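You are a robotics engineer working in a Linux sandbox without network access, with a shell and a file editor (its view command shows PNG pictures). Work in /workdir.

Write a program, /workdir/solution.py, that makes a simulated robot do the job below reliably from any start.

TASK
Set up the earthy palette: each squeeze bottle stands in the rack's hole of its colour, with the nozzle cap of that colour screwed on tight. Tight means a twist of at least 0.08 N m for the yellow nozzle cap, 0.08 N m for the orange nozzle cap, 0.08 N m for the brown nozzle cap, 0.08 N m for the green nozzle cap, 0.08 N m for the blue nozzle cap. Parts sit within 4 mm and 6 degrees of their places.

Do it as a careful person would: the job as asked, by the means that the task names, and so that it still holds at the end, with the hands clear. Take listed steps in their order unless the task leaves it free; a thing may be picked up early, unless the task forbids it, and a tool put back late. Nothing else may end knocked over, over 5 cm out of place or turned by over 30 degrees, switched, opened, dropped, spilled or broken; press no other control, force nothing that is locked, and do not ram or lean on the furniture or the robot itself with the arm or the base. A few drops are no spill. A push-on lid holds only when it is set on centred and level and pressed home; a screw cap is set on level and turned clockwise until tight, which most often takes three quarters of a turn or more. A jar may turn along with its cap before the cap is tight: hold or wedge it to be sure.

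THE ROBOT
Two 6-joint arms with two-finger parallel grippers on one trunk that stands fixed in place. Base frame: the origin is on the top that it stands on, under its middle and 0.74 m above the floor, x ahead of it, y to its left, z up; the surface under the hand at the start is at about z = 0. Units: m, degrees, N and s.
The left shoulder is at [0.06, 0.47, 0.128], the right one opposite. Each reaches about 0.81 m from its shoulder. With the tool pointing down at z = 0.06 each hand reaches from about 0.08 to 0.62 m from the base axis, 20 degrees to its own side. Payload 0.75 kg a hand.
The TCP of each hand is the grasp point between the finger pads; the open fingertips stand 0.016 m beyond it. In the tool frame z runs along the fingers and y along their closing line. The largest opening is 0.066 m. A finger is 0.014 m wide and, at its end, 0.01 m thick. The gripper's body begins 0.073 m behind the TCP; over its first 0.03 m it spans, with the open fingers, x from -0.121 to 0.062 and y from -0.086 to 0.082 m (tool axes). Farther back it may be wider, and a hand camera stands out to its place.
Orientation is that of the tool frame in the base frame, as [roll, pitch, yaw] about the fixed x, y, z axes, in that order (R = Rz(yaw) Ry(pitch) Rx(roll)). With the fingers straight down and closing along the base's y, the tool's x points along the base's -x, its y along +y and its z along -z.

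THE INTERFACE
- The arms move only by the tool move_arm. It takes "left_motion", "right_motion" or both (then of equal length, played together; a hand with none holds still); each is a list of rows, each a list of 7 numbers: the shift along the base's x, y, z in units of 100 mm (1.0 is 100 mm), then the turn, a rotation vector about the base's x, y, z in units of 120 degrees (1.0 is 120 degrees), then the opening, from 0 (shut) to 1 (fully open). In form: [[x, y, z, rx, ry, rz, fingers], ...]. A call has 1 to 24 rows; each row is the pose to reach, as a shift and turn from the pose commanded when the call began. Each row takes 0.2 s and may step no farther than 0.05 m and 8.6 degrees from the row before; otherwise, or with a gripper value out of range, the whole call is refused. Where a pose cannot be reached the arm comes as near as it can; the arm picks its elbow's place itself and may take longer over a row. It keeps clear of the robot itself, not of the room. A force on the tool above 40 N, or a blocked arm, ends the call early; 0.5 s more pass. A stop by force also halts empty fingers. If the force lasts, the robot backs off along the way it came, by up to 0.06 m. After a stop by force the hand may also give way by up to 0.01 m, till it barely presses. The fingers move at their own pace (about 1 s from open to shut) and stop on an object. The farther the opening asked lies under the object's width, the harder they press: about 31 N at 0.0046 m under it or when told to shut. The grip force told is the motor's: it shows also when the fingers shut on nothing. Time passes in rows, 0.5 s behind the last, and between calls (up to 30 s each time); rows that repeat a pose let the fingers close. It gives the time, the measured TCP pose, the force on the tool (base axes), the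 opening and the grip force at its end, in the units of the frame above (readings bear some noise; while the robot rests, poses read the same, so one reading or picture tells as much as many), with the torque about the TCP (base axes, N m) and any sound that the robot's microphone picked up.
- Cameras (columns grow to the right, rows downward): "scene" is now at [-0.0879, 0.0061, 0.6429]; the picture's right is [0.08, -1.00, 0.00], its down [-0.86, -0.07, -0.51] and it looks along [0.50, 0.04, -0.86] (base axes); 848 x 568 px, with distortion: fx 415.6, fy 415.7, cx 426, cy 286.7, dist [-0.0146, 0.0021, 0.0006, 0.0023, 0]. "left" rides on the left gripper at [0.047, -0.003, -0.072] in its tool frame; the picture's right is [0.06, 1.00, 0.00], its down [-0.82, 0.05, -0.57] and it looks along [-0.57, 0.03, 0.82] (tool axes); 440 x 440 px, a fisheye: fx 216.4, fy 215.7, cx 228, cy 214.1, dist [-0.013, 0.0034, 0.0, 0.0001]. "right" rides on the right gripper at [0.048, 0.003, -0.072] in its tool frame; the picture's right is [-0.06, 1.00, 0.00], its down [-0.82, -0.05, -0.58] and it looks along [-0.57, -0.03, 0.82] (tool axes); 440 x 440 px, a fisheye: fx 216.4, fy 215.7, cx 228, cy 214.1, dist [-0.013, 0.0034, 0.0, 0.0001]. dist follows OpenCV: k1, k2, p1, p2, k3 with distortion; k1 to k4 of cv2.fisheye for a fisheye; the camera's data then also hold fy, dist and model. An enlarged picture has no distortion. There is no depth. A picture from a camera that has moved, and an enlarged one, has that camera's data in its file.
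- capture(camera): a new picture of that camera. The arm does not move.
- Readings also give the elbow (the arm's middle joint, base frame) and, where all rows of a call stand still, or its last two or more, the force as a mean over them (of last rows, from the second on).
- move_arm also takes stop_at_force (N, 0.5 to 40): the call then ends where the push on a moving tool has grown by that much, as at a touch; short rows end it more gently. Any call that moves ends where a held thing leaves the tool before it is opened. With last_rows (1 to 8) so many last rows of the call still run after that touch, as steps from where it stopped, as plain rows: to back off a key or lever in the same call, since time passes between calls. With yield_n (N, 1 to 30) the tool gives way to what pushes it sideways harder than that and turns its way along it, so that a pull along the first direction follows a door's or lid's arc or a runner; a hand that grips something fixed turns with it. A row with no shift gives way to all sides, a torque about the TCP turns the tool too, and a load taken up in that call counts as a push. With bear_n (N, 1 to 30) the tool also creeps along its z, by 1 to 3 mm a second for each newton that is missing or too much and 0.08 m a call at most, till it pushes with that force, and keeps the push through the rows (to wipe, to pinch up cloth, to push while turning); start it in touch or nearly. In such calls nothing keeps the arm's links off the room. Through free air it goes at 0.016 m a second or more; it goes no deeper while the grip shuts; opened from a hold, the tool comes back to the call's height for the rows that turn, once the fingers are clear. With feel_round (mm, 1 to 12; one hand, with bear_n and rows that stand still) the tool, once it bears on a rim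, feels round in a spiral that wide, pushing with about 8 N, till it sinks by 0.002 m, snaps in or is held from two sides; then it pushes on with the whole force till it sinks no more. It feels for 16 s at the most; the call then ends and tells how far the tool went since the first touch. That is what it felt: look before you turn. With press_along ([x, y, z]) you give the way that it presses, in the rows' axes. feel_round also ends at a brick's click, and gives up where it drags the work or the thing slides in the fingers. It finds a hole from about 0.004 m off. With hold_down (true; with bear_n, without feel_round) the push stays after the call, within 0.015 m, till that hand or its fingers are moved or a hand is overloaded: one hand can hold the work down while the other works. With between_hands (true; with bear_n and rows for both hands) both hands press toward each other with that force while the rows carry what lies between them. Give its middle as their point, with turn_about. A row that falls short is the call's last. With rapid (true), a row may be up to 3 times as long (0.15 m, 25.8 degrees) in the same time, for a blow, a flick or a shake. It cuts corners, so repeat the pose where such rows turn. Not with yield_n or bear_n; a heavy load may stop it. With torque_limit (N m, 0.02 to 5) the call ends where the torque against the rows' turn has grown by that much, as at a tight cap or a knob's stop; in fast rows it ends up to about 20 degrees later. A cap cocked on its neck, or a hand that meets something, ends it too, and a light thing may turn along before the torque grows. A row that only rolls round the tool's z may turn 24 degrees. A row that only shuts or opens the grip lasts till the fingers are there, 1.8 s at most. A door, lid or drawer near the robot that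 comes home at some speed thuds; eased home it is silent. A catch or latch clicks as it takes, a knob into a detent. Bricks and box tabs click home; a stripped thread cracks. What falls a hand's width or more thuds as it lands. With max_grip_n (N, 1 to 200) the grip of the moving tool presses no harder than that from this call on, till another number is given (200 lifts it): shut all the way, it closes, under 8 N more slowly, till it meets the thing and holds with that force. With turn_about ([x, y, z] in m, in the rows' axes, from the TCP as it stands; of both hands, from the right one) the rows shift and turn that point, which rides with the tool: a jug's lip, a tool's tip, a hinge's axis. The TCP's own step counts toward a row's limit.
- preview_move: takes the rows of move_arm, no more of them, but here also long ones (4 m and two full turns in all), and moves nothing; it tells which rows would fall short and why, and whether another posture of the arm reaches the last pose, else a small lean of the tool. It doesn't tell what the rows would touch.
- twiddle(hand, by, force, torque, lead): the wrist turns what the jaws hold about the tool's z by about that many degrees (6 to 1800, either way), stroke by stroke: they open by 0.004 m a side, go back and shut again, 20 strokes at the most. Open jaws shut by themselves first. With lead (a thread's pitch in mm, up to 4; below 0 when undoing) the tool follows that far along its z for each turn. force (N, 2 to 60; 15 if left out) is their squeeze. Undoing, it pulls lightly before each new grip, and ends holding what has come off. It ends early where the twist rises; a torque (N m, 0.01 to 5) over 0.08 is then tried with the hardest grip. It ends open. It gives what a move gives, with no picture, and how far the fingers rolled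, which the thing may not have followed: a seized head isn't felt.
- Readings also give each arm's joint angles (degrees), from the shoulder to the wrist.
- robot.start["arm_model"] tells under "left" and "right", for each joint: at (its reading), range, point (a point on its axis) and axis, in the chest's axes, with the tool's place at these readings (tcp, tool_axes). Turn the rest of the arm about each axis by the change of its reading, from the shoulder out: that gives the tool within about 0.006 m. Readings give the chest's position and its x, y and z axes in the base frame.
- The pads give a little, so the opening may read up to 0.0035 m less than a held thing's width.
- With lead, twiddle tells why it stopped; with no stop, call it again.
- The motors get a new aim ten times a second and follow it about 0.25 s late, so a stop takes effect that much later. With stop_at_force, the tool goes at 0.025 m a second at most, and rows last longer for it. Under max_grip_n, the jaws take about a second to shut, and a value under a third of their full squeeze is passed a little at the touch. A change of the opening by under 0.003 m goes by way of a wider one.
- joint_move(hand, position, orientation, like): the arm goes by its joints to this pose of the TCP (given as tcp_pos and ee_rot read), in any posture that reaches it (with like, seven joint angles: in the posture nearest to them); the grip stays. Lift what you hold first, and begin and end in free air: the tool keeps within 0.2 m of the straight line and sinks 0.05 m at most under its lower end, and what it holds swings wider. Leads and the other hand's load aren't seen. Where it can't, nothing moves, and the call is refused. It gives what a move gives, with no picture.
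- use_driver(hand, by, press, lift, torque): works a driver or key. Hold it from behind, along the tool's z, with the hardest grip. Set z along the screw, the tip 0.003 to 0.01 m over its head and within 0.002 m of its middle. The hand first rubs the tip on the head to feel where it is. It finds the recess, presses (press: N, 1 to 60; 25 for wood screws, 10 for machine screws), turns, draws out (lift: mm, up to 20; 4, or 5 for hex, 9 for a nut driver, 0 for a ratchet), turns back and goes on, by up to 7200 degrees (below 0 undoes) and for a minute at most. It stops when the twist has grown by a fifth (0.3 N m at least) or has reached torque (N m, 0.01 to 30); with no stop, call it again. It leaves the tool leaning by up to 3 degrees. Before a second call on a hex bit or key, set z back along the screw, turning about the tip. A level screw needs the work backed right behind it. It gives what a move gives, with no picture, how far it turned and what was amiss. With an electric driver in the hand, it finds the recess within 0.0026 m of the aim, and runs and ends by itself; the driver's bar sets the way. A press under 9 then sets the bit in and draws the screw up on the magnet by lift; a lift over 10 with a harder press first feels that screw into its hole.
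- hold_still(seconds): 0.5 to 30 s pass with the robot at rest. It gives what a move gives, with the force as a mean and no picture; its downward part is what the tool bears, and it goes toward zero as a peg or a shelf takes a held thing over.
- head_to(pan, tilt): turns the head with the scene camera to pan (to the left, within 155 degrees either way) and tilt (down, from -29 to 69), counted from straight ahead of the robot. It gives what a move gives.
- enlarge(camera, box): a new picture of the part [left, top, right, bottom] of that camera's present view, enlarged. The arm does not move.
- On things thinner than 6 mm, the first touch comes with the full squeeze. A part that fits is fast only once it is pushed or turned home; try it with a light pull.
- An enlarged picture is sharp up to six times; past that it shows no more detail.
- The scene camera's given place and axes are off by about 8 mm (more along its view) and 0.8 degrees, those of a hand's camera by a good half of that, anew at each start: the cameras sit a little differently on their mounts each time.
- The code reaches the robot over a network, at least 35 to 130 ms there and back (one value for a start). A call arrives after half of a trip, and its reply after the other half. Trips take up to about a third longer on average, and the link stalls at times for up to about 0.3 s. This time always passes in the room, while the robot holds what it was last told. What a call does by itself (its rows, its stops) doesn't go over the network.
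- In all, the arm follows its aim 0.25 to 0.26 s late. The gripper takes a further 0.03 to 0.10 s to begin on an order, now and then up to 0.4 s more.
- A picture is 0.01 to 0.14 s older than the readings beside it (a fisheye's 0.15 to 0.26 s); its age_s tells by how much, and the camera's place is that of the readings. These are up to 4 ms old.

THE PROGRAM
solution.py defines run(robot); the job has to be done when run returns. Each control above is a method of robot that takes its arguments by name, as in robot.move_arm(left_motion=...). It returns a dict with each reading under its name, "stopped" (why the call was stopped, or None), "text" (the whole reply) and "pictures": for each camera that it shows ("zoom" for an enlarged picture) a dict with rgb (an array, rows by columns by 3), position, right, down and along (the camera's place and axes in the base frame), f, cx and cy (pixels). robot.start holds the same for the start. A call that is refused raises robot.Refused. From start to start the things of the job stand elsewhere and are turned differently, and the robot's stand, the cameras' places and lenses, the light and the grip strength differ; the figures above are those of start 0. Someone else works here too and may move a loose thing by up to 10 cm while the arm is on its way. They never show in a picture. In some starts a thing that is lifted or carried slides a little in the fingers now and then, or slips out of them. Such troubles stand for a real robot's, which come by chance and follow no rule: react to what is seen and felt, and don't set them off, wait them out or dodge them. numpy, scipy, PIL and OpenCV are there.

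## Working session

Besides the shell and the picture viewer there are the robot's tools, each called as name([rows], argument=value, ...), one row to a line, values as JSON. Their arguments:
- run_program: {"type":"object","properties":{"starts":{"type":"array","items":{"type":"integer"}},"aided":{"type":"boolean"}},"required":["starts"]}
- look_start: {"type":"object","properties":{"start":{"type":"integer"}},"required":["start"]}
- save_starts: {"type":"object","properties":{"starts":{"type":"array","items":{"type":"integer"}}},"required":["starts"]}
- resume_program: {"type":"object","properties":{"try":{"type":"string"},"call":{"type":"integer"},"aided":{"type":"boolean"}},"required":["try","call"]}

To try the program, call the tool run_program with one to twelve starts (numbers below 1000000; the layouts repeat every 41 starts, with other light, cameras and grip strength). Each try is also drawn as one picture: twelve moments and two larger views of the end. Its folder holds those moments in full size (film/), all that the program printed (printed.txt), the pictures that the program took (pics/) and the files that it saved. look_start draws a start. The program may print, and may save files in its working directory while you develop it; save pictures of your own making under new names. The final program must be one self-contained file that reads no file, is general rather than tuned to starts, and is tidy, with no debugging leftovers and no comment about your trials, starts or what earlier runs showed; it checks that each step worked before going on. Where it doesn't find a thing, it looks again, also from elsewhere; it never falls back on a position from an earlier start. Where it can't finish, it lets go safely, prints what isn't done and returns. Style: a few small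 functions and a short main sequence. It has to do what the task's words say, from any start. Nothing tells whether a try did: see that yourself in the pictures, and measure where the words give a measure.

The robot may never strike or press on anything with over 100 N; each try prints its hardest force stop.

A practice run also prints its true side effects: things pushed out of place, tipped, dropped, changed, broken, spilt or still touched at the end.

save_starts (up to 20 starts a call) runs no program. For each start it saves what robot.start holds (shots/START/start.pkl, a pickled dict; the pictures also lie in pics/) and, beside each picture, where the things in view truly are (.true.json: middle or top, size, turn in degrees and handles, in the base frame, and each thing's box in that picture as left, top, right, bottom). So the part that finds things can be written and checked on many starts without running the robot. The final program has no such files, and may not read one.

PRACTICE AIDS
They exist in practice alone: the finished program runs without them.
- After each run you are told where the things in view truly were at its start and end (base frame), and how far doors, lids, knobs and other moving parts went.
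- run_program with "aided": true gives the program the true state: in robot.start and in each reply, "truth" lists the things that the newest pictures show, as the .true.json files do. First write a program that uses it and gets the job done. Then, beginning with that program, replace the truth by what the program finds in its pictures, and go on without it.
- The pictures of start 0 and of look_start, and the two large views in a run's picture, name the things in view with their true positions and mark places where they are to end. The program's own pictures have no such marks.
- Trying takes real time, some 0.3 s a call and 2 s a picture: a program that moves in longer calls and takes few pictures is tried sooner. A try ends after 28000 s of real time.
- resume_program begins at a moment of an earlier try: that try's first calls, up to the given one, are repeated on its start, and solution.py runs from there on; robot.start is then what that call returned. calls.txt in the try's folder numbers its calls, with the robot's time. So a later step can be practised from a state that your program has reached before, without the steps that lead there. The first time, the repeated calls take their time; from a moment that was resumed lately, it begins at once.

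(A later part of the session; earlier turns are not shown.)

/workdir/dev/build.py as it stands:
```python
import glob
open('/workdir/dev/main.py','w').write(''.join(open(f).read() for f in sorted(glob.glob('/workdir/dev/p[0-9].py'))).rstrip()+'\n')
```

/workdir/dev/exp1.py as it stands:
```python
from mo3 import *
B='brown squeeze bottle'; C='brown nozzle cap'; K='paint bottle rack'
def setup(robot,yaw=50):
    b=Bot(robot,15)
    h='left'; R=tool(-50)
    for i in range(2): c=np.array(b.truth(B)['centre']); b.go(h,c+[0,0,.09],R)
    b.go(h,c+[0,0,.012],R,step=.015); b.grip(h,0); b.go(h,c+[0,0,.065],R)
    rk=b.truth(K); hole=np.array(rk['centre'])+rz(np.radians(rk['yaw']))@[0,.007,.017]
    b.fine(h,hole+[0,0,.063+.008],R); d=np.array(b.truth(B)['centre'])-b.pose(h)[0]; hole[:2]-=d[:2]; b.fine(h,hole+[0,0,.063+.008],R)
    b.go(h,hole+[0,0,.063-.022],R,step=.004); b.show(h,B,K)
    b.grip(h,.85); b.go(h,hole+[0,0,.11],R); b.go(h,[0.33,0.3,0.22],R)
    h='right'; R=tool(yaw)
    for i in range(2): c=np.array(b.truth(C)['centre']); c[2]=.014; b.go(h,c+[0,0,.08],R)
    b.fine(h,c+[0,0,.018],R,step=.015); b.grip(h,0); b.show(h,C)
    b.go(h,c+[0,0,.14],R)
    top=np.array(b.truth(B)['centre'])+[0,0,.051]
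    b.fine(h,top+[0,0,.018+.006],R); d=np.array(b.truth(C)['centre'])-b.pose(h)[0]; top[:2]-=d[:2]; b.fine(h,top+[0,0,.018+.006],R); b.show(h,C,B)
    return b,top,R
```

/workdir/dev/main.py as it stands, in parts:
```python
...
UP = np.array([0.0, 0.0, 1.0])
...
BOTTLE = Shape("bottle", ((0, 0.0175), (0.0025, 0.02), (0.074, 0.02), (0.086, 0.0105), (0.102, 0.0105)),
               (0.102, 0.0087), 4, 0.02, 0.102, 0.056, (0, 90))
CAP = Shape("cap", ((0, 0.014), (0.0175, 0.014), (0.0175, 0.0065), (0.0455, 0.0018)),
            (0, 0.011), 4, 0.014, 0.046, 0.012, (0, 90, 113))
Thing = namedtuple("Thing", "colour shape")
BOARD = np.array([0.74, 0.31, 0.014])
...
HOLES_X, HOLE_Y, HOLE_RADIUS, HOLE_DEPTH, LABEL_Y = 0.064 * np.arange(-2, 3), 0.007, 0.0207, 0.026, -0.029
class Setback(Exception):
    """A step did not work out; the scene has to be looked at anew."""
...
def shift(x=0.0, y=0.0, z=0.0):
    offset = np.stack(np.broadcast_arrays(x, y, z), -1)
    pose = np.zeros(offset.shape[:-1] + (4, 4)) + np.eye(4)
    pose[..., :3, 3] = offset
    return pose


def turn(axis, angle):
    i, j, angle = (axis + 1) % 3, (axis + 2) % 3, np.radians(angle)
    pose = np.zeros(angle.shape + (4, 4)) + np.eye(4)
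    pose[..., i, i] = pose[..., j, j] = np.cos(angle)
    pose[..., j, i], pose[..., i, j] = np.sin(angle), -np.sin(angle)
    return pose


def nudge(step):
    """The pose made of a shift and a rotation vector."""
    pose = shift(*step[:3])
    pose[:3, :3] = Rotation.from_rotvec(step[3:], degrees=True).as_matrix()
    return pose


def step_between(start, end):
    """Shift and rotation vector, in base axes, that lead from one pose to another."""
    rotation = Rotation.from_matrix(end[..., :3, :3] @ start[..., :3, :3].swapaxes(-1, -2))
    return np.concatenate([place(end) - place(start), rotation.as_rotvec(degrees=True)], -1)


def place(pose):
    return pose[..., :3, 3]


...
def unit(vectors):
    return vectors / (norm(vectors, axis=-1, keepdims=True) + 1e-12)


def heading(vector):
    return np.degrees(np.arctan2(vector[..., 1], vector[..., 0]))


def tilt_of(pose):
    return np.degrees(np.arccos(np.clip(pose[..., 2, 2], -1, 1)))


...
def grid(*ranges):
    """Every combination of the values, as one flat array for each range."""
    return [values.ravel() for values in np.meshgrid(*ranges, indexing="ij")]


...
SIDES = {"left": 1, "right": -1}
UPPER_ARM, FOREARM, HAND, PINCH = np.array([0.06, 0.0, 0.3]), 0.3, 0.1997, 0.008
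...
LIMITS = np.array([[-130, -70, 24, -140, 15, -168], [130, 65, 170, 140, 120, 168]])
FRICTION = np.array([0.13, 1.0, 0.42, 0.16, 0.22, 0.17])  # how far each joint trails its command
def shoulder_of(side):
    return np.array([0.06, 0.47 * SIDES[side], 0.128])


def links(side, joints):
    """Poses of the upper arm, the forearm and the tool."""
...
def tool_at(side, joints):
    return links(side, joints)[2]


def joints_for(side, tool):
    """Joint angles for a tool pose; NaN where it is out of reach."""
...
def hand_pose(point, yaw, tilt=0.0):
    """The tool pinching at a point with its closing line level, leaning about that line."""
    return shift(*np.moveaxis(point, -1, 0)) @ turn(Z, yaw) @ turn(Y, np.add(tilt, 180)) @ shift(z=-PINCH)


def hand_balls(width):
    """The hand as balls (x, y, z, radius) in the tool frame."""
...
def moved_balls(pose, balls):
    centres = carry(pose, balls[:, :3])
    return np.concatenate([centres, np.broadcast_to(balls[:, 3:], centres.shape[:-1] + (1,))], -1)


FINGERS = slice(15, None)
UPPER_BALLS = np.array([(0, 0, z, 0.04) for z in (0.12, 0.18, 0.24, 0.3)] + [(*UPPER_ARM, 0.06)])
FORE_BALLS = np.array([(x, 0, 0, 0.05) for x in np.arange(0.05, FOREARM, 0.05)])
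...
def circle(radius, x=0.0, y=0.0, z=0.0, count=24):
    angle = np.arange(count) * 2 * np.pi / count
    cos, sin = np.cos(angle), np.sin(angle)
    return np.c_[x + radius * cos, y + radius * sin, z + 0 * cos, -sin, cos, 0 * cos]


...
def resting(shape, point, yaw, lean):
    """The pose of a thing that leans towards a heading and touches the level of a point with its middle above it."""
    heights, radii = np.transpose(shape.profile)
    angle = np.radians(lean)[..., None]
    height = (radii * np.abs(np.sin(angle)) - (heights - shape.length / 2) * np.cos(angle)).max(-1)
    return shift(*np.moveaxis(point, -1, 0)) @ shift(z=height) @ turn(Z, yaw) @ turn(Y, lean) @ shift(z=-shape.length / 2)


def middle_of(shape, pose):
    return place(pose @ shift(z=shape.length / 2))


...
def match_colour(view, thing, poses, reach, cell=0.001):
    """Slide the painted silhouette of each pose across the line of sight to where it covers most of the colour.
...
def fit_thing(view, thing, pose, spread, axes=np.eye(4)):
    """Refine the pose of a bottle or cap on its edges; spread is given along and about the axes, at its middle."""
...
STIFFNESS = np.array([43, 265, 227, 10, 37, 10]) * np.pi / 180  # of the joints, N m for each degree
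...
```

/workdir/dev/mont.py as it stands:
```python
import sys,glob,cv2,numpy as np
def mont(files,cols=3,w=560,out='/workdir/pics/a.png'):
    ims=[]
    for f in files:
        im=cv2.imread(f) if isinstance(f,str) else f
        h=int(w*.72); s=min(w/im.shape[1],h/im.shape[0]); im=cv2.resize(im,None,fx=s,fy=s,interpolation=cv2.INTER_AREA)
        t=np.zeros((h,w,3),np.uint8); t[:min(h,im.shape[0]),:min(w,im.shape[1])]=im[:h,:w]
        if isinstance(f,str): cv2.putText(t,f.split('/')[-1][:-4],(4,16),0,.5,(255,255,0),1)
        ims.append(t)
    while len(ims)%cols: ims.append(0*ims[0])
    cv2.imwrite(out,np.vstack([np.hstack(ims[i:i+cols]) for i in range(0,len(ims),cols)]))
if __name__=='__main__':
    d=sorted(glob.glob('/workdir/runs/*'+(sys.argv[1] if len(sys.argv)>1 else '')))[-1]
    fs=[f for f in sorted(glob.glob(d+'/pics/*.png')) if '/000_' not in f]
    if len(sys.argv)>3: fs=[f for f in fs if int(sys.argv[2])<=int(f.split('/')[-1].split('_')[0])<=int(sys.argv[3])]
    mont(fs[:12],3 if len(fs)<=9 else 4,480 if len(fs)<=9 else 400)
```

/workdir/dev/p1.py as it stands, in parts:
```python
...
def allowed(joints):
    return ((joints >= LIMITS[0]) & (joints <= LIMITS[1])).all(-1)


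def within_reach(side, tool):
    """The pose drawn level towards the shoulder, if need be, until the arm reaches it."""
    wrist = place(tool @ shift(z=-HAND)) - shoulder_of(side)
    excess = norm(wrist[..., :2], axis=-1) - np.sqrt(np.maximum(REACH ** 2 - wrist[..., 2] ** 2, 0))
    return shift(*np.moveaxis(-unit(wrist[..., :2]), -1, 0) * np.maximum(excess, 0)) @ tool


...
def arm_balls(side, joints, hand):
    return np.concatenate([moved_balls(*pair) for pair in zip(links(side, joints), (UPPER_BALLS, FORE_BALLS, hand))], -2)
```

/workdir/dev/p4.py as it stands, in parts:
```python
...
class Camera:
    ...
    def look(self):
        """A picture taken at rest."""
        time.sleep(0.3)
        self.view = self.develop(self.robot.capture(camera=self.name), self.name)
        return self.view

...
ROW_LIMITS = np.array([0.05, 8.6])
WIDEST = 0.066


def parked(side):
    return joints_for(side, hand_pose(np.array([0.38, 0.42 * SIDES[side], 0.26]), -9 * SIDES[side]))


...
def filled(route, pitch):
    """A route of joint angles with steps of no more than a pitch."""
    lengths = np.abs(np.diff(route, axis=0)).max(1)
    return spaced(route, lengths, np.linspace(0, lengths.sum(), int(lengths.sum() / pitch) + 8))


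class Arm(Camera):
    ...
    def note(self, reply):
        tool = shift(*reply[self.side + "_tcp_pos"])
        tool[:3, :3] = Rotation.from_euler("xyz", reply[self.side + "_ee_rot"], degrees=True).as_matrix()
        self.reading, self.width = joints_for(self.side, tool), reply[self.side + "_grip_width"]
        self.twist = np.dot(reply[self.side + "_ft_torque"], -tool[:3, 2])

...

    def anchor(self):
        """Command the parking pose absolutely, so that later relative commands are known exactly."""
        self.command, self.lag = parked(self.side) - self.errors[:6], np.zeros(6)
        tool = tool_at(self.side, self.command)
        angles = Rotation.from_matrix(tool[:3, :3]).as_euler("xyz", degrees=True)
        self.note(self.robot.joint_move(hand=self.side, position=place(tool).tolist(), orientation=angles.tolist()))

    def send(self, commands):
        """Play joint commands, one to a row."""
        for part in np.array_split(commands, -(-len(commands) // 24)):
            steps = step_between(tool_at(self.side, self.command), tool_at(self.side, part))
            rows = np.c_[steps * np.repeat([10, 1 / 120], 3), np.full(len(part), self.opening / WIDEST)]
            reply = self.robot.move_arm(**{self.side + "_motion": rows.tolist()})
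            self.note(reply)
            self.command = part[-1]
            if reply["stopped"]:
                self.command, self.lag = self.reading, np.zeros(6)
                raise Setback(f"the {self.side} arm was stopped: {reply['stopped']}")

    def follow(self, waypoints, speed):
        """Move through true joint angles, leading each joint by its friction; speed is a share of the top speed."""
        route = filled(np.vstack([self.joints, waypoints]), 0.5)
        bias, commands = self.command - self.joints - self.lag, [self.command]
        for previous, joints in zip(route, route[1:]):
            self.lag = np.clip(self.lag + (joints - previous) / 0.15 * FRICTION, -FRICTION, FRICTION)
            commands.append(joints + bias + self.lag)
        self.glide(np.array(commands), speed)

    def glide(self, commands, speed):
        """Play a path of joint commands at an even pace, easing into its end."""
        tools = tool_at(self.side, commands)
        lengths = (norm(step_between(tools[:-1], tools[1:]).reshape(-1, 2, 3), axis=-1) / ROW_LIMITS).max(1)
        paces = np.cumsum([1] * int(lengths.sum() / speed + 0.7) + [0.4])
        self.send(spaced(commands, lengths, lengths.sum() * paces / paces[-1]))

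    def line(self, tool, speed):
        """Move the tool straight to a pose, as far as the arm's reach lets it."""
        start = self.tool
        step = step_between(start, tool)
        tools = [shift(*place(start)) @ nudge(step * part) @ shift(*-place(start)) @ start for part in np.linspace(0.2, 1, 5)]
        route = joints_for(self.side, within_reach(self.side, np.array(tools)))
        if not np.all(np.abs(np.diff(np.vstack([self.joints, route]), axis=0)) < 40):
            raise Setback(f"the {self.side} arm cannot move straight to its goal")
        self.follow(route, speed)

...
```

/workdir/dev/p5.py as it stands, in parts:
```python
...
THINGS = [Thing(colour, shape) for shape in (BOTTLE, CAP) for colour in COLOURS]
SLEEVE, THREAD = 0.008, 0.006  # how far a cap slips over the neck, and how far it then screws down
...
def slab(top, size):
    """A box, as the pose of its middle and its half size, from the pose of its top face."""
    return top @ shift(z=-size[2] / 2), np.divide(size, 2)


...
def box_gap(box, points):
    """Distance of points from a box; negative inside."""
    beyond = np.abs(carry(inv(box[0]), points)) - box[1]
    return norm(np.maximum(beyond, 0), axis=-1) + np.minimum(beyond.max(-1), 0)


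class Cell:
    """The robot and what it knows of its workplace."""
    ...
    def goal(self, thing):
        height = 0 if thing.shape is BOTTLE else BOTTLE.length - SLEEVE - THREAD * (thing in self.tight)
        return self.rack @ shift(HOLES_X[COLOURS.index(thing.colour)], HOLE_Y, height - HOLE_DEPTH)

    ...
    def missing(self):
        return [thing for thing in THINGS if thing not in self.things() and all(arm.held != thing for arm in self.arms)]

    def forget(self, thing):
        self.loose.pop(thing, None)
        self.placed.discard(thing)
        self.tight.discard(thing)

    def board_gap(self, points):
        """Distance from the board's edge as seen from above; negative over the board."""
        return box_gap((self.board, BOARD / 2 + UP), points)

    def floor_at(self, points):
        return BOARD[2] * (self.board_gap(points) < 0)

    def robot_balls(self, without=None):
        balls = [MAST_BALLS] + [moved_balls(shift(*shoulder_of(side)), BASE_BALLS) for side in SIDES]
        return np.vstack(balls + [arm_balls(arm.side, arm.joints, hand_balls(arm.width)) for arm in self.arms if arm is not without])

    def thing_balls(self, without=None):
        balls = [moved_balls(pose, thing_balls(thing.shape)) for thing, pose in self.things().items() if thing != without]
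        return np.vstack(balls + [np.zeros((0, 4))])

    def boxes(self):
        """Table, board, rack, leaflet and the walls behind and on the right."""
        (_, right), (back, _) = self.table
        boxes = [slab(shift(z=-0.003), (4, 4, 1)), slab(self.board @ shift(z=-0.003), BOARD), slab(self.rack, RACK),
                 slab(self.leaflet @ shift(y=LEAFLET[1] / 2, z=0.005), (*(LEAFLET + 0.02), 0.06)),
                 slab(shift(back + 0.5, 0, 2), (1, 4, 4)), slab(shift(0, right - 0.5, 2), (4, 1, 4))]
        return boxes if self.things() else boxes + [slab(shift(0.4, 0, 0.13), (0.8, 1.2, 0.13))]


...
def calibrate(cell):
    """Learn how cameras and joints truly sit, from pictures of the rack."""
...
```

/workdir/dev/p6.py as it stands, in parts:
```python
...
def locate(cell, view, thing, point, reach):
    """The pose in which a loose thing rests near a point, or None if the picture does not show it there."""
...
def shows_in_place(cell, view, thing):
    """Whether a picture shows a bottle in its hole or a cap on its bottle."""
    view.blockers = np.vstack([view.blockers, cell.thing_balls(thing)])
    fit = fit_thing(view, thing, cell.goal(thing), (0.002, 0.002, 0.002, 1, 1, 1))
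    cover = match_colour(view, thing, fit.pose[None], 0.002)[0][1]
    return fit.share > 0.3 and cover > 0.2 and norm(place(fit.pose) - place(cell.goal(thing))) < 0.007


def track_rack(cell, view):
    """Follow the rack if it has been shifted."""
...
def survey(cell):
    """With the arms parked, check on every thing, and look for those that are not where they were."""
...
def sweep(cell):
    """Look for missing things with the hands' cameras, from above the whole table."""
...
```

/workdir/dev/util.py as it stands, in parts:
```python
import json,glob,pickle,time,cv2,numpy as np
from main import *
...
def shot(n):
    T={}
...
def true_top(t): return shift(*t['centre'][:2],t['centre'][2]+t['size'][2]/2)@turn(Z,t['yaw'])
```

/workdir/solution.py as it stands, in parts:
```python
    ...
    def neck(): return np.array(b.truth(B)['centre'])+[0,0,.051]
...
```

```bash
cd /workdir/dev && python - <<'E'
s=open('p4.py').read()
a=s.index('    def anchor(self):'); b=s.index('    def glide(self')
s=s[:a]+'''    def anchor(self):
        """Command the parking pose absolutely, so that later relative commands are known exactly."""
        self.command = parked(self.side) - self.errors[:6]
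        tool = tool_at(self.side, self.command)
        angles = Rotation.from_matrix(tool[:3, :3]).as_euler("xyz", degrees=True)
        self.note(self.robot.joint_move(hand=self.side, position=place(tool).tolist(), orientation=angles.tolist()))
        self.sag = self.command - self.reading

    def send(self, commands):
        """Play joint commands, one to a row."""
        for part in np.array_split(commands, -(-len(commands) // 24)):
            steps = step_between(tool_at(self.side, self.command), tool_at(self.side, part))
            rows = np.c_[steps * np.repeat([10, 1 / 120], 3), np.full(len(part), self.opening / WIDEST)]
            reply = self.robot.move_arm(**{self.side + "_motion": rows.tolist()})
            self.note(reply)
            self.command = self.reading if reply["stopped"] else part[-1]
            if reply["stopped"]:
                raise Setback(f"the {self.side} arm was stopped: {reply['stopped']}")

    def follow(self, waypoints, speed, learning):
        """Move through true joint angles at a share of the top speed, leading each joint by its sag and friction.

        What is missed at the end is put down to sag by the share `learning`, which must be 0 in contact.
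        """
        route = filled(np.vstack([self.joints, waypoints]), 0.5) - self.errors[:6]
        lag, commands = np.clip(self.command - self.reading - self.sag, -FRICTION, FRICTION), [self.command]
        for previous, joints in zip(route, route[1:]):
            lag = np.clip(lag + (joints - previous) / 0.15 * FRICTION, -FRICTION, FRICTION)
            commands.append(joints + self.sag + lag)
        self.glide(np.array(commands), speed)
        self.sag += learning * np.clip(route[-1] - self.reading, -1.5, 1.5)

'''+s[b:]
a=s.index('    def line(self'); 
s=s[:a]+'''    def line(self, tool, speed=0.35, learning=0.5):
        """Move the tool straight to a pose, as far as the arm's reach lets it."""
        start = self.tool
        step = step_between(start, tool)
        tools = [shift(*place(start)) @ nudge(step * part) @ shift(*-place(start)) @ start for part in np.linspace(0.2, 1, 5)]
        route = joints_for(self.side, within_reach(self.side, np.array(tools)))
        if not np.all(np.abs(np.diff(np.vstack([self.joints, route]), axis=0)) < 40):
            raise Setback(f"the {self.side} arm cannot move straight to its goal")
        self.follow(route, speed, learning)

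    def settle(self, tool, tolerance):
        """Move the tool to a pose in free air and correct it until it is within a tolerance."""
        for _ in range(3):
            self.line(tool)
            if norm(place(within_reach(self.side, tool)) - place(self.tool)) < tolerance:
                break

    def spin(self, angle):
        """Turn the wrist's twist joint alone."""
        self.send(self.command + np.outer(np.linspace(0, angle, int(abs(angle) / 22) + 2)[1:], np.eye(6)[5]))

    def press(self, force):
        """Bear straight down on what the tool rests on, loading shoulder and elbow so that it does not push sideways."""
        _, fore, tool = links(self.side, self.joints)
        levers = norm((place(tool) - [shoulder_of(self.side), place(fore)])[:, :2], axis=1)
        command = self.reading + self.sag
        command[1:3] += force * levers / STIFFNESS + [FRICTION[1] * (force > 0), 0]
        self.glide(np.array([self.command, command]), 0.3)

    def grip(self, opening):
        self.opening = opening
        self.send(self.command[None])


'''
s=s.replace("WIDEST = 0.066\n","WIDEST = 0.066\nSTIFFNESS = np.array([4.6, 4.0])  # of shoulder and elbow, N m for each degree\n")
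open('p4.py','w').write(s)
s=open('p5.py').read()
s=s.replace("boxes = [slab(shift(z=-0.003), (4, 4, 1)), slab(self.board @ shift(z=-0.003), BOARD)","boxes = [slab(shift(z=-0.008), (4, 4, 1)), slab(self.board @ shift(z=-0.008), BOARD)")
s=s.replace('"""Table, board, rack, leaflet and the walls behind and on the right."""','"""Table and board (lowered, as fingers must come close to them), rack, leaflet and walls."""')
open('p5.py','w').write(s)
E
cat > p7.py <<'E'
# ---------------------------------------------------------------- planning

HOVER = 0.07
ANGLES = np.arange(-150, 151, 10)  # between the fingers and the axis of what they hold
Grasps = namedtuple("Grasps", "cost tool opening")  # arrays over arms and ANGLES
Move = namedtuple("Move", "cost thing arm grasp release target")


def clearance(cell, arm, joints, hand, things=None):
    """For each posture, the least gap to all else; everything but the fingers counts as 12 mm thicker."""
    balls = arm_balls(arm.side, joints, hand)
    upper, first = len(UPPER_BALLS), len(UPPER_BALLS) + len(FORE_BALLS)
    balls[:, :first + FINGERS.start, 3] += 0.012
    others = np.vstack([cell.robot_balls(arm), cell.thing_balls() if things is None else things])
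    centres = balls[..., :3].reshape(-1, 3)
    gaps = np.concatenate([(cdist(part, others[:, :3]) - others[:, 3]).min(1) for part in np.array_split(centres, len(centres) // 2000 + 1)])
    gaps = np.min([gaps] + [box_gap(box, centres) for box in cell.boxes()], 0).reshape(balls.shape[:2])
    own = norm(balls[:, first:, None, :3] - balls[:, None, :upper, :3], axis=-1) - balls[:, None, :upper, 3]
    gaps[:, first:] = np.minimum(gaps[:, first:], own.min(-1))
    return (gaps - balls[..., 3]).min(1)


def hand_and_load(arm):
    hand = hand_balls(max(arm.width, arm.opening))
    return np.vstack([hand, moved_balls(arm.hold, thing_balls(arm.held.shape))]) if arm.held else hand


def detours(side, joints):
    """A posture, and others with the tool raised and drawn in or pushed out."""
    tool = tool_at(side, joints)
    lift, out = grid((0.03, 0.08, 0.14), (0, -0.07, 0.07, 0.14))
    offsets = np.outer(lift, UP) + np.outer(out, turn(Z, joints[0])[:3, 0])
    others = np.clip(joints_for(side, within_reach(side, shift(*offsets.T) @ tool)), *LIMITS)
    return np.vstack([joints, others[np.abs(others - joints).max(1) < 70]])


def find_route(cell, arm, start, goal, hand):
    """The shortest way between postures that keeps well clear, else the clearest; None if all of them touch."""
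    routes = [np.array([start, one, two, goal]) for one in detours(arm.side, start) for two in detours(arm.side, goal)]
    routes.sort(key=lambda route: norm(np.diff(route, axis=0)[:, :3], axis=1).sum())
    best, least = None, -0.02
    for route in routes:
        path = filled(route, 2.5)
        gaps = clearance(cell, arm, path, hand)
        gone = np.r_[0, np.cumsum(norm(np.diff(place(tool_at(arm.side, path)), axis=0), axis=1))]
        spare = (gaps - np.minimum(np.minimum(gaps[0] + 0.1 * gone, gaps[-1] + 0.1 * (gone[-1] - gone)), 0.025)).min()
        if spare > least and gaps.min() > min(gaps[0], gaps[-1], 0.005) - 0.003:
            best, least = route, spare
        if least > -0.002:
            break
    return best


def travel(cell, arm, goal):
    route = find_route(cell, arm, arm.joints, goal, hand_and_load(arm))
    if route is None:
        raise Setback(f"there is no free way for the {arm.side} arm")
    arm.follow(route[1:], 0.7, 1.0)


def park(cell, arm):
    if np.abs(arm.joints - parked(arm.side)).max() > 6:
        travel(cell, arm, parked(arm.side))


def strain(joints):
    """A cost for postures near the ends of the joints' ranges."""
    return (((joints - LIMITS.mean(0)) / (LIMITS[1] - LIMITS.mean(0))) ** 4).sum(-1)


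def rate_grasps(cell, thing, pose, angles=ANGLES, pitch=15):
    """For each arm and angle, the best way to have a thing between the fingers at a pose and to come from above."""
    shape = thing.shape
    things = np.vstack([cell.thing_balls(thing), moved_balls(pose, thing_balls(shape))])
    size = (len(cell.arms), len(ANGLES))
    grasps = Grasps(np.full(size, np.inf), np.zeros(size + (4, 4)), np.zeros(size))
    angle, spin = grid(angles, np.arange(0, 360, pitch))
    tools = pose @ hand_pose(shape.pinch * UP, spin, angle)
    tilts = 180 - tilt_of(tools)
    for index, arm in enumerate(cell.arms):
        joints = joints_for(arm.side, within_reach(arm.side, shift(z=HOVER * np.linspace(0, 1, 3))[:, None] @ tools))
        usable = allowed(joints).all(0) & allowed(joints_for(arm.side, shift(z=0.02) @ tools))
        usable &= (np.abs(tools[:, 2, 1]) < 0.1) & (tilts < 65)
        for opening in (2 * shape.radius + 0.024, 2 * shape.radius + 0.01) if usable.any() else ():
            gaps = clearance(cell, arm, joints[:, usable].reshape(-1, 6), hand_balls(opening), things).reshape(3, -1).min(0)
            costs = 1 + (np.maximum(0.011 - gaps, 0) / 0.004) ** 2 + (tilts[usable] / 45) ** 2 + strain(joints[:, usable]).max(0)
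            for which, gap, cost in zip(np.flatnonzero(usable), gaps, costs):
                slot = index, np.searchsorted(ANGLES, angle[which])
                if gap > -0.003 and cost < grasps.cost[slot]:
                    grasps.cost[slot], grasps.tool[slot], grasps.opening[slot] = cost, tools[which], opening
            usable[usable] = gaps < 0.005
            if not usable.any():
                break
    return grasps


def tipping_back(grasps):
    """The grasps for setting down a cap, which may lean by 20 degrees: it drops back on to its foot."""
    steps = np.arange(3)[:, None]
    sources = np.arange(len(ANGLES)) - np.sign(ANGLES) * np.minimum(steps, np.abs(ANGLES) // 10)
    costs = grasps.cost[:, sources] + 1.5 * steps
    chosen = np.arange(len(costs))[:, None], sources[costs.argmin(1), np.arange(len(ANGLES))]
    return Grasps(costs.min(1), grasps.tool[chosen], grasps.opening[chosen])


def free_spots(cell, thing, room):
    """Level places, well spread, with some room round them."""
    x, y = grid(np.arange(0.1, 0.52, 0.015), np.arange(-0.42, 0.43, 0.015))
    points = np.c_[x, y, 0 * x + 0.035]
    balls = np.vstack([cell.robot_balls(), cell.thing_balls(thing)])
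    gaps = np.min([(cdist(points, balls[:, :3]) - balls[:, 3]).min(1)] + [box_gap(box, points) for box in cell.boxes()[2:]], 0)
    usable = (gaps > room + 0.025) & (np.abs(cell.board_gap(points)) > room + 0.008)
    points[:, 2] = cell.floor_at(points)
    spots = []
    for point in points[usable][np.argsort(0.2 * np.abs(y[usable]) - np.minimum(gaps[usable], room + 0.05))]:
        if all(norm(point - spot) > 0.045 + 0.2 * abs(point[1]) for spot in spots):
            spots.append(point)
    return spots


def plan_move(cell, thing, stages):
    """The first move of the cheapest way to bring a thing to its place by way of so many stops; None if there is none.

    At a stop it is stood up, so that it can be gripped anew, or with two stops also laid down turned round.
    """
    shape, holder = thing.shape, [arm for arm in cell.arms if arm.held == thing]
    stops = [cell.goal(thing)]
    if stages > 0:
        stops += [resting(shape, spot, 0, 0) for spot in free_spots(cell, thing, shape.radius)]
    if stages > 1:
        stops += [resting(shape, spot, heading(shoulder_of(side) - spot), lean) for spot in free_spots(cell, thing, shape.length / 2)
                  for side in SIDES if spot[1] * SIDES[side] > 0 for lean in shape.rests[1:]]
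    takes = [rate_grasps(cell, thing, stops[0], ANGLES if shape is BOTTLE else [0])]
    takes += [rate_grasps(cell, thing, stop, pitch=30) for stop in stops[1:]]
    leaves = [tipping_back(take) if shape is CAP and stop is not stops[0] and tilt_of(stop) < 1 else take
              for stop, take in zip(stops, takes)]
    take, leave = (np.array([grasps.cost for grasps in part]) for part in (takes, leaves))
    remaining = np.r_[0, np.full(len(stops) - 1, np.inf)]
    for _ in range(stages):
        remaining[1:] = (take[1:] + (leave + remaining[:, None, None]).min(0)).min((1, 2))
    if holder:
        first = holding(cell, holder[0])
        remaining = np.r_[np.inf, np.minimum(remaining[1:], 100)]
    else:
        first = rate_grasps(cell, thing, cell.loose[thing])
    totals = first.cost + leave + remaining[:, None, None]
    stop, *slot = np.unravel_index(totals.argmin(), totals.shape)
    grasp, release = (Grasps(*(part[tuple(slot)] for part in grasps)) for grasps in (first, leaves[stop]))
    return Move(totals.min(), thing, cell.arms[slot[0]], grasp, release, stops[stop]) if np.isfinite(totals.min()) else None


def holding(cell, arm):
    """The grasp that an arm already has, as the only one there is."""
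    cost = np.full((len(cell.arms), len(ANGLES)), np.inf)
    angle = np.degrees(np.arctan2(arm.hold[0, 2], -arm.hold[2, 2]))
    cost[cell.arms.index(arm), np.abs(ANGLES + angle).argmin()] = 0
    return Grasps(cost, cost, cost)


def next_move(cell, things):
    """The easiest move that brings one of the things nearer to its place, or None."""
    best = None
    for stages, good_enough in enumerate((9, 24, np.inf)):
        for thing in things:
            move = plan_move(cell, thing, stages)
            if move and (best is None or move.cost < best.cost):
                best = move
            if stages and best and best.cost < good_enough:
                break
        if best and best.cost < good_enough:
            break
    return best


E
cat > p8.py <<'E'
# ---------------------------------------------------------------- handling

def hover_over(cell, arm, tool):
    """Go to above a tool pose and take a picture from there."""
    travel(cell, arm, joints_for(arm.side, within_reach(arm.side, shift(z=HOVER) @ tool)))
    return arm.look()


def descend(arm, tool, height, tolerance):
    """Come straight down to some height over a tool pose."""
    arm.settle(shift(z=HOVER - 0.01) @ tool, 0.003)
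    arm.settle(shift(z=height) @ tool, tolerance)


def rise(arm):
    arm.line(shift(z=HOVER) @ arm.tool, learning=0.0)


def clamp(arm, thing):
    """Shut the fingers, and check that the thing is between them."""
    arm.grip(0)
    if abs(arm.width - 2 * thing.shape.radius + 0.001) > 0.003:
        raise Setback(f"the fingers did not close on the {thing.colour} {thing.shape.name}")


def pick(cell, move):
    """Look at a loose thing from close by, grip it and lift it."""
    arm, thing, expected = move.arm, move.thing, cell.loose[move.thing]
    arm.opening = move.grasp.opening
    pose = locate(cell, hover_over(cell, arm, move.grasp.tool), thing, middle_of(thing.shape, expected), 0.025)
    if pose is None:
        cell.forget(thing)
        raise Setback(f"the {thing.colour} {thing.shape.name} is no longer there")
    cell.loose[thing] = pose
    change = step_between(expected, pose)
    if norm(change[:3]) > 0.015 or norm(change[3:]) > 15:
        raise Setback(f"the {thing.colour} {thing.shape.name} lies otherwise than expected")
    hold = inv(move.grasp.tool) @ expected
    descend(arm, pose @ inv(hold), 0, 0.0015)
    clamp(arm, thing)
    cell.forget(thing)
    arm.held, arm.hold = thing, hold
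    rise(arm)


def check_hold(arm, view):
    """Measure how the held thing sits between the fingers; it then hides what is behind it."""
    thing, tool = arm.held, arm.tool
    swings = shift(z=PINCH) @ turn(Y, np.array([0, -6, 6, -12, 12, -20, 20, -30, 30])) @ shift(z=-PINCH)
    fits = [fit_thing(view, thing, pose, (0.004, 0.001, 0.004, 1, 5, 1), tool)
            for pose in (tool @ arm.hold, match_colour(view, thing, tool @ swings @ arm.hold, 0.012)[0][2])]
    fit = max(fits, key=lambda one: one.share)
    if arm.width < 2 * thing.shape.radius - 0.005 or fit.share < 0.3:
        raise Setback(f"the {thing.colour} {thing.shape.name} does not sit well in the fingers")
    arm.hold = inv(tool) @ fit.pose
    view.blockers = np.vstack([view.blockers, moved_balls(fit.pose, thing_balls(thing.shape))])


def aligned(cell, arm, target, planned):
    """The tool pose nearest to a planned one that brings the held thing to a target."""
    axis = np.cross((planned @ arm.hold)[:3, 2], target[:3, 2])
    tool = nudge(np.r_[0, 0, 0, unit(axis) * np.degrees(np.arcsin(norm(axis)))]) @ planned
    tool = shift(*(place(target) - place(tool @ arm.hold))) @ tool
    joints = joints_for(arm.side, tool)
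    if not np.isfinite(joints).all() or clearance(cell, arm, joints[None], hand_balls(arm.width))[0] < -0.006:
        raise Setback(f"the {arm.held.colour} {arm.held.shape.name} cannot be put down as it is held")
    return tool


def let_go(arm, opening):
    arm.grip(opening)
    arm.held = None
    rise(arm)


def set_down(cell, move):
    """Put the held thing down on a free spot."""
    arm, thing, tool = move.arm, move.thing, move.release.tool
    check_hold(arm, hover_over(cell, arm, tool))
    if thing.shape is BOTTLE:
        tool = aligned(cell, arm, move.target, tool)
    middle, lean = middle_of(thing.shape, tool @ arm.hold), tilt_of(tool @ arm.hold)
    spot = middle_of(thing.shape, move.target) * [1, 1, 0] + UP * cell.floor_at(place(move.target))
    tool = shift(*(middle_of(thing.shape, resting(thing.shape, spot, 0, lean)) - middle)) @ tool
    descend(arm, tool, 0.008, 0.002)
    arm.line(shift(z=-0.001) @ tool, 0.15, 0.0)
    cell.loose[thing] = move.target
    let_go(arm, move.release.opening)


def sink(arm, tool, overlap):
    """Lower a part from just over its counterpart, each step only if the one before met no resistance."""
    for depth in (0.004, 0.008, overlap + 0.001):
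        arm.line(shift(z=overlap - depth) @ tool, 0.2, 0.0)
        if place(arm.tool)[2] - place(tool)[2] > overlap - depth + 0.0026 + depth / 10:
            return False
    return True


def neck_of(cell, view, thing):
    """Where a cap sits when it is slipped over its bottle's neck, as a picture shows that."""
    bottle = Thing(thing.colour, BOTTLE)
    view.blockers = np.vstack([view.blockers, cell.thing_balls(bottle)])
    fit = fit_thing(view, bottle, cell.goal(bottle), (0.001, 0.001, 0.0003, 1, 1, 1))
    if fit.share < 0.3:
        raise Setback(f"the {thing.colour} bottle is not seen in its hole")
    return fit.pose @ shift(z=BOTTLE.length - SLEEVE)


def fit_in(cell, move):
    """Put the held bottle into its hole, or slip the held cap over its bottle's neck."""
    arm, thing = move.arm, move.thing
    overlap, stray = (HOLE_DEPTH, 0.002) if thing.shape is BOTTLE else (SLEEVE, 0.001)
    view = hover_over(cell, arm, move.release.tool)
    for attempt in range(4):
        check_hold(arm, view)
        track_rack(cell, view)
        if norm(place(cell.goal(thing)) - place(move.target)) > 0.012:
            raise Setback("the rack has been moved")
        target = cell.goal(thing) if thing.shape is BOTTLE else neck_of(cell, view, thing)
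        tool = aligned(cell, arm, target, move.release.tool)
        arm.settle(shift(z=HOVER - 0.01) @ tool, 0.003)
        for x, y in [(0, 0), *circle(stray, count=3)[:, :2] * (-1) ** attempt]:
            arm.settle(shift(x, y, overlap + 0.005) @ tool, 0.001)
            if sink(arm, shift(x, y) @ tool, overlap):
                cell.placed.add(thing)
                return let_go(arm, move.release.opening)
        arm.line(shift(z=HOVER) @ tool)
        view = arm.look()
    raise Setback(f"the {thing.colour} {thing.shape.name} did not go into its place")


def carry_out(cell, move):
    if not move.arm.held:
        pick(cell, move)
    (fit_in if np.allclose(move.target, cell.goal(move.thing)) else set_down)(cell, move)


# ---------------------------------------------------------------- screwing on

CAP_OPENING, FULL_THREAD, TIGHT = 0.042, 720, 0.15


def plan_strokes(cell, cap):
    """The arm that can best turn a cap, its tool pose at the start of a stroke and the length of a stroke."""
    options, twists = [], np.arange(-160, 161, 10)
    for arm in cell.arms:
        joints = np.tile(joints_for(arm.side, hand_pose(place(cell.goal(cap)) + CAP.pinch * UP, 0)), (len(twists), 1))
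        joints[:, 5] = twists
        if allowed(joints[0]):
            free = clearance(cell, arm, joints, hand_balls(CAP_OPENING), cell.thing_balls(cap)) > 0.003
            for run in np.split(np.arange(len(twists)), np.flatnonzero(np.diff(free)) + 1):
                if free[run[0]] and len(run) > 3:
                    stroke = np.ptp(twists[run])
                    options.append((stroke - 30 * strain(joints[len(twists) // 2]), arm, tool_at(arm.side, joints[run[0]]), stroke))
    if not options:
        raise Setback(f"no hand has room to turn the {cap.colour} cap")
    return max(options, key=lambda option: option[0])[1:]


def stroke(arm, turned, room, force):
    """Turn a cap clockwise while bearing on it; gives how far it has turned in all, and whether it is tight."""
    arm.press(force)
    twists = [0]
    while room > 0 and min(twists[-2:]) < TIGHT:
        angle = min(room, max(FULL_THREAD - 40 - turned, 20))
        arm.spin(angle)
        turned, room = turned + angle, room - angle
        twists.append(arm.twist)
    arm.press(0)
    return turned, min(twists[-2:]) >= TIGHT


def tighten(cell, cap):
    """Screw a cap down; bearing on it keeps the bottle from turning along until the twist is well over what is asked."""
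    arm, tool, room = plan_strokes(cell, cap)
    arm.opening = CAP_OPENING
    view = hover_over(cell, arm, tool)
    if not shows_in_place(cell, view, cap):
        cell.forget(cap)
        raise Setback(f"the {cap.colour} cap is not on its bottle")
    seen = fit_thing(view, cap, cell.goal(cap), (0.002, 0.002, 0.0003, 1, 1, 1)).pose
    tool = shift(*(place(seen) - place(cell.goal(cap)))[:2]) @ tool
    descend(arm, tool, 0, 0.001)
    turned, tight = 0, False
    while not tight and turned < 2.5 * FULL_THREAD:
        if turned:
            arm.spin(-room)
            arm.settle(shift(z=-THREAD * min(turned / FULL_THREAD, 1)) @ tool, 0.001)
        clamp(arm, cap)
        turned, tight = stroke(arm, turned, room, 16 if turned < 1.2 * FULL_THREAD else 22)
        arm.grip(CAP_OPENING)
    rise(arm)
    if not tight:
        raise Setback(f"the {cap.colour} cap did not get tight")
    cell.tight.add(cap)


E
cat > p9.py <<'E'
# ---------------------------------------------------------------- the job

def recover(cell):
    """After a setback: open a hand that holds nothing, lift it clear and park both arms."""
    for arm in cell.arms:
        if arm.held and arm.width < 2 * arm.held.shape.radius - 0.005:
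            arm.held = None
        if np.abs(arm.joints - parked(arm.side)).max() > 6:
            if not arm.held and arm.opening == 0:
                arm.grip(min(arm.width + 0.015, WIDEST))
            if place(arm.tool)[2] < 0.2:
                rise(arm)
            park(cell, arm)
    for arm in cell.arms:
        arm.anchor()


def next_step(cell):
    """Do the next thing that the job needs; False if there is nothing more that can be done."""
    held = [arm.held for arm in cell.arms if arm.held]
    slack = [thing for thing in THINGS if thing.shape is CAP and thing in cell.placed - cell.tight]
    bottles = [thing for thing in cell.loose if thing.shape is BOTTLE]
    caps = [thing for thing in cell.loose if thing.shape is CAP and Thing(thing.colour, BOTTLE) in cell.placed]
    if slack and not held:
        tighten(cell, slack[0])
        return True
    move = next_move(cell, held) if held else next_move(cell, bottles) or next_move(cell, caps)
    if move:
        carry_out(cell, move)
    return move is not None


def run(robot):
    cell = Cell(robot)
    calibrate(cell)
    sweeps = setbacks = 0
    for _ in range(70):
        try:
            for arm in cell.arms:
                park(cell, arm)
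            survey(cell)
            if cell.missing() and sweeps < 3 and not any(arm.held for arm in cell.arms):
                sweeps += 1
                sweep(cell)
            if setbacks > 20 or not next_step(cell):
                break
        except Setback as setback:
            print("Setback:", setback)
            setbacks += 1
            recover(cell)
    undone = [f"{thing.colour} {thing.shape.name}" for thing in THINGS if thing not in (cell.tight if thing.shape is CAP else cell.placed)]
    print("Not done: " + ", ".join(undone) if undone else "Done.")
E
cat > fake.py <<'E'
from util import *
import main
class FakeArm:
    def __init__(s,side): s.side=side; s.joints=parked(side); s.width=s.opening=WIDEST; s.held=None; s.hold=None
def thing_of(k): return Thing(k.split()[0],BOTTLE if 'squeeze' in k else CAP)
def fake_cell(n):
    st,T=shot(n); c=Cell.__new__(Cell); c.arms=[FakeArm(s) for s in SIDES]
    c.rack=true_top(T['paint bottle rack']); c.loose={}; c.placed=set(); c.tight=set()
    lf=T['palette leaflet']['centre'] if 'palette leaflet' in T else [.57,0,0]
    c.board=true_top(T['bottle work board']) if 'bottle work board' in T else shift(.306,-.03,.014)@turn(Z,-90)
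    c.leaflet=shift(lf[0]-.0965,lf[1],0)@turn(Z,-90)@turn(X,62)
    b=place(c.board); c.table=np.array([[-.05,b[1]-.62],[b[0]+.365,b[1]+.62]])
    return c,T,st
E
cat > t6.py <<'E'
from fake import *
import sys
rng=np.random.default_rng(int(sys.argv[3]) if len(sys.argv)>3 else 0)
for n in range(int(sys.argv[1]),int(sys.argv[2])):
    c,T,st=fake_cell(n); t0=time.time()
    for k,t in T.items():
        if 'squeeze' in k or 'nozzle' in k:
            th=thing_of(k); yaw=0
            if t['tilt']:
                for _ in range(50):
                    yaw=rng.uniform(0,360); P=shift(*t['centre'])@turn(Z,yaw)@turn(Y,t['tilt'])@shift(z=-th.shape.length/2)
                    b=moved_balls(P,thing_balls(th.shape)); o=c.thing_balls()
                    if (c.board_gap(b[:,:3])-b[:,3]).min()>0 and (len(o)==0 or (cdist(b[:,:3],o[:,:3])-o[:,3]-b[:,3:]).min()>0.003): break
            c.loose[th]=shift(*t['centre'])@turn(Z,yaw)@turn(Y,t['tilt'])@shift(z=-th.shape.length/2)
    out=[]; far=max(min(norm((place(c.goal(t))-shoulder_of(s))[:2]) for s in SIDES) for t in THINGS)
    for it in range(30):
        bottles=[t for t in c.loose if t.shape is BOTTLE]; caps=[t for t in c.loose if t.shape is CAP and Thing(t.colour,BOTTLE) in c.placed]
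        m=next_move(c,bottles) or next_move(c,caps)
        if not m: break
        a=m.arm; hv=lambda t: joints_for(a.side,within_reach(a.side,shift(z=HOVER)@t)); flag=''
        if find_route(c,a,a.joints,hv(m.grasp.tool),hand_balls(m.grasp.opening)) is None: flag+='!1'
        a.held=m.thing; a.hold=inv(m.grasp.tool)@c.loose[m.thing]; a.width=a.opening=2*m.thing.shape.radius; l0=tilt_of(c.loose[m.thing]); c.forget(m.thing)
        if find_route(c,a,hv(m.grasp.tool),hv(m.release.tool),hand_and_load(a)) is None: flag+='!2'
        a.held=None; home=np.allclose(m.target,c.goal(m.thing))
        if home: c.placed.add(m.thing)
        else: c.loose[m.thing]=m.target
        if find_route(c,a,hv(m.release.tool),a.joints,hand_balls(m.release.opening)) is None: flag+='!3'
        if home and m.thing.shape is CAP:
            try: flag+='s%d'%plan_strokes(c,m.thing)[2] if plan_strokes(c,m.thing)[2]<320 else ''
            except Setback: flag+='!4'
            c.tight.add(m.thing)
        if not home or m.cost>8 or flag: out.append('%s%s%s%s:%.0f%s'%(m.thing.colour[:2],m.thing.shape.name[0].upper(),'_' if l0>5 else '','' if home else '>L' if tilt_of(m.target)>5 else '>',m.cost,flag))
    print(n,'%.0fs far %.3f'%(time.time()-t0,far),it,' '.join(out),'LEFT' if c.loose else '',[(t.colour,t.shape.name,place(p)[:2],heading(p[:3,2]).round()) for t,p in c.loose.items()] or '',flush=True)
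E
python build.py && export OMP_NUM_THREADS=1 OPENBLAS_NUM_THREADS=1 && timeout 500 python t6.py 0 4
```

```text
0 41s far 0.512 13 brB_>:18 yeC>:6 orC>:5  
1 37s far 0.530 13 blB>:5 yeC>:5 orC>:5  
2 45s far 0.459 13 blB_>L:9 brC>:4 grC>:5  
3 51s far 0.537 15 yeB_>L:11 yeB_>:8 brC_>:9 grC>:5 blC>:5  
```

```bash
cd /workdir/dev
cat > harness.py <<'E'


# ================================================================ HARNESS (development only)
import traceback, pickle
np.set_printoptions(precision=1, suppress=True, linewidth=200)
H = {"truth": {}, "clock": 0, "file": None, "cell": None}


def log(*a):
    print("%4.0f" % H["clock"], *a, file=H["file"], flush=True)


def tname(t):
    return f"{t.colour} {'squeeze bottle' if t.shape is BOTTLE else 'nozzle cap'}"


def short(t):
    return t.colour[:2] + t.shape.name[0].upper()


def terr(t, pose):
    tr = H["truth"].get(tname(t))
    if tr is None or pose is None:
        return "-"
    return f"{(middle_of(t.shape, pose) - tr['centre']) * 1000} tilt {tilt_of(pose):.0f}/{tr['tilt']}"


def rack_err(pose):
    t = H["truth"].get("paint bottle rack")
    return "-" if t is None else step_between(shift(*t["centre"][:2], 0.048) @ turn(Z, t["yaw"]), pose) * [1e3, 1e3, 1e3, 1, 1, 1]


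class Spy:
    def __init__(self, robot):
        self.robot, self.start, self.Refused = robot, robot.start, robot.Refused
        self.take(robot.start)

    def take(self, reply):
        H["clock"], H["reply"] = reply["clock"], reply
        H["fresh"] = {t["name"] for t in reply.get("truth") or []}
        for t in reply.get("truth") or []:
            H["truth"][t["name"]] = t
        if "sound" in reply["text"].lower() or "heard" in reply["text"].lower():
            log("SOUND", [l for l in reply["text"].split("\n") if "sound" in l.lower() or "heard" in l.lower()])
        if "short" in reply["text"].lower():
            log("SHORT", [l[:200] for l in reply["text"].split("\n") if "short" in l.lower()])
        return reply

    def __getattr__(self, name):
        H["calls"] = H.get("calls", 0) + 1
        return lambda **kw: self.take(getattr(self.robot, name)(**kw))


def wrap(name, after=None, before=None, owner=None):
    space = globals()
    inner = getattr(owner, name) if owner else space[name]

    def outer(*a, **k):
        if before:
            before(*a, **k)
        r = inner(*a, **k)
        if after:
            after(r, *a, **k)
        return r
    setattr(owner, name, outer) if owner else space.__setitem__(name, outer)


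def keep(view, **more):
    H["kept"] = H.get("kept", 0) + 1
    data = dict(view.__dict__, **more)
    data["rgb"] = data["rgb"].astype(np.uint8)
    for k in ("tones", "paints"):
        data.pop(k, None)
    data["truth"] = dict(H["truth"])
    pickle.dump(data, open("v%03d.pkl" % H["kept"], "wb"))
    return "v%03d" % H["kept"]


def cell_state(cell):
    return dict(rack=cell.rack, board=cell.board, leaflet=cell.leaflet, table=cell.table, loose={short(t): p for t, p in cell.loose.items()},
                placed=[short(t) for t in cell.placed], tight=[short(t) for t in cell.tight])


def after_cal(r, cell):
    for c in [cell.head, *cell.arms]:
        log("  cal", c.name, c.errors * np.where(c.DOUBT < 0.1, 1000, 1), c.grey)
    lf, bd = H["truth"].get("palette leaflet"), H["truth"].get("bottle work board")
    log("  rack", rack_err(cell.rack), "board", bd and (place(cell.board) - bd["centre"]) * 1000, "leaflet", lf and (place(cell.leaflet) - lf["centre"]) * 1000, "table", cell.table.ravel() * 1000)


def on_sink(r, arm, tool, overlap):
    t = arm.held
    tr, tb = H["truth"].get(tname(t)), H["truth"].get(tname(Thing(t.colour, BOTTLE)))
    rel = "" if tr is None or t.shape is BOTTLE else f"true rel {(np.array(tr['centre']) - tb['centre']) * 1000} tilts {tr['tilt']} {tb['tilt']}"
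    log("   sink", r, (place(arm.tool) - place(tool)) * 1000, rel)


wrap("calibrate", after_cal)
wrap("find_rack", lambda r, view, *a: log("  find_rack %.2f" % r.share, rack_err(r.pose), keep(view)))
wrap("adjust", lambda r, cell, s: log("  adjust %.2f" % r))
wrap("locate", lambda r, cell, view, thing, point, reach: log("  locate", short(thing), terr(thing, r) if r is not None else "NONE", keep(view, what=short(thing), point=point, reach=reach, cell=cell_state(cell))))
wrap("carry_out", before=lambda cell, m: log("MOVE", short(m.thing), m.arm.side, "cost %.1f" % m.cost, "home" if np.allclose(m.target, cell.goal(m.thing)) else place(m.target) * 1000, "tilt %.0f" % (180 - tilt_of(m.release.tool)), "real %.0f" % (time.time() - H["t0"])))
wrap("check_hold", lambda r, arm, view: log("   hold", terr(arm.held, arm.tool @ arm.hold), "pinch", place(arm.hold @ shift(z=arm.held.shape.pinch)) * 1000, arm.hold[:3, 2] * 57.3, keep(view, what=short(arm.held), tool=arm.tool, hold=arm.hold, cell=cell_state(H["cell"]))))
wrap("neck_of", lambda r, cell, view, t: log("   neck", terr(Thing(t.colour, BOTTLE), r @ shift(z=SLEEVE - BOTTLE.length)), "off hole", (place(r) - place(cell.goal(t))) * 1000, "rack", rack_err(cell.rack)))
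wrap("sink", on_sink)
wrap("shows_in_place", lambda r, cell, view, t: log("   in place", short(t), r, keep(view, what=short(t), cell=cell_state(cell))))
wrap("spin", lambda r, arm, angle: angle > 0 and log("    spin %.0f tz %.2f" % (angle, arm.twist), H["reply"][arm.side + "_contact_force"], H["truth"].get(tname(H["cap"]), {}).get("centre")), owner=Arm)
wrap("tighten", before=lambda cell, cap: (H.update(cap=cap), log("TIGHTEN", short(cap))))
wrap("recover", before=lambda cell: log("RECOVER", traceback.format_exc().strip().split("\n")[-1][:250]))
wrap("sweep", before=lambda cell: log("SWEEP", [short(t) for t in cell.missing()]))
wrap("__init__", lambda r, cell, robot: H.update(cell=cell), owner=Cell)
job = run


def run(robot):
    H["file"], H["t0"] = open("log.txt", "w"), time.time()
    try:
        job(Spy(robot))
    except Exception:
        log(traceback.format_exc())
        print("CRASH", traceback.format_exc()[-300:])
    log("END real %.0f cpu %.0f calls %d" % (time.time() - H["t0"], time.process_time(), H["calls"]))
E
cat > build.py <<'E'
import glob,sys
s=''.join(open(f).read() for f in sorted(glob.glob('/workdir/dev/p[0-9].py'))).rstrip()+'\n'
open('/workdir/dev/main.py','w').write(s)
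if len(sys.argv)>1: open('/workdir/solution.py','w').write(s+(open('/workdir/dev/harness.py').read() if sys.argv[1]=='dev' else ''))
E
python build.py dev; export OMP_NUM_THREADS=1 OPENBLAS_NUM_THREADS=1; (nohup python t6.py 4 30 > t6.out 2>&1 &) ; wc -l main.py
```

```text
1312 main.py
```

run_program(starts=[15], aided=true)

```text
start 15: the program ran to its end; ended at 5 s after 4 calls; force stops 0; side effects: none; picture: runs/025_start15/film.png
truly, at the start (base frame, m): paint bottle rack middle [0.294, -0.021, 0.031], turned -91.0 degrees; yellow squeeze bottle middle [0.344, 0.29, 0.065], turned -134.0 degrees; orange squeeze bottle middle [0.153, 0.223, 0.065], turned -176.0 degrees; brown squeeze bottle middle [0.406, 0.087, 0.065], turned -61.0 degrees; green squeeze bottle middle [0.197, 0.4, 0.051], turned 36.0 degrees; blue squeeze bottle middle [0.161, 0.131, 0.065], turned -8.0 degrees; yellow nozzle cap middle [0.439, -0.037, 0.037], turned 60.0 degrees; orange nozzle cap middle [0.316, -0.312, 0.037], turned -153.0 degrees; brown nozzle cap middle [0.428, -0.215, 0.037], turned 148.0 degrees; green nozzle cap middle [0.162, -0.204, 0.037], turned 66.0 degrees; blue nozzle cap middle [0.212, -0.359, 0.037], turned 37.0 degrees; bottle work board middle [0.301, -0.021, 0.007], turned -91.0 degrees; palette leaflet middle [0.577, -0.002, 0.133], turned -90.0 degrees
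truly, at the end (base frame, m): paint bottle rack middle [0.294, -0.021, 0.031], turned -91.0 degrees; yellow squeeze bottle middle [0.344, 0.29, 0.065], turned -134.0 degrees; orange squeeze bottle middle [0.153, 0.223, 0.065], turned -176.0 degrees; brown squeeze bottle middle [0.406, 0.087, 0.065], turned -61.0 degrees; green squeeze bottle middle [0.197, 0.4, 0.051], turned 36.0 degrees; blue squeeze bottle middle [0.161, 0.131, 0.065], turned -8.0 degrees; yellow nozzle cap middle [0.439, -0.037, 0.037], turned 60.0 degrees; orange nozzle cap middle [0.316, -0.312, 0.037], turned -153.0 degrees; brown nozzle cap middle [0.428, -0.215, 0.037], turned 148.0 degrees; green nozzle cap middle [0.162, -0.204, 0.037], turned 66.0 degrees; blue nozzle cap middle [0.212, -0.359, 0.037], turned 37.0 degrees
CRASH in <lambda>
    return lambda **kw: self.take(getattr(self.robot, name)(**kw))
                        ~~~~~~~~~^^^^^^^^^^^^^^^^^^^^^^^^^^^^^^^^^
  File "solution.py", line 1351, in take
    H["clock"], H["reply"] = reply["clock"], reply
                             ~~~~~^^^^^^^^^
KeyError: 'clock'
```

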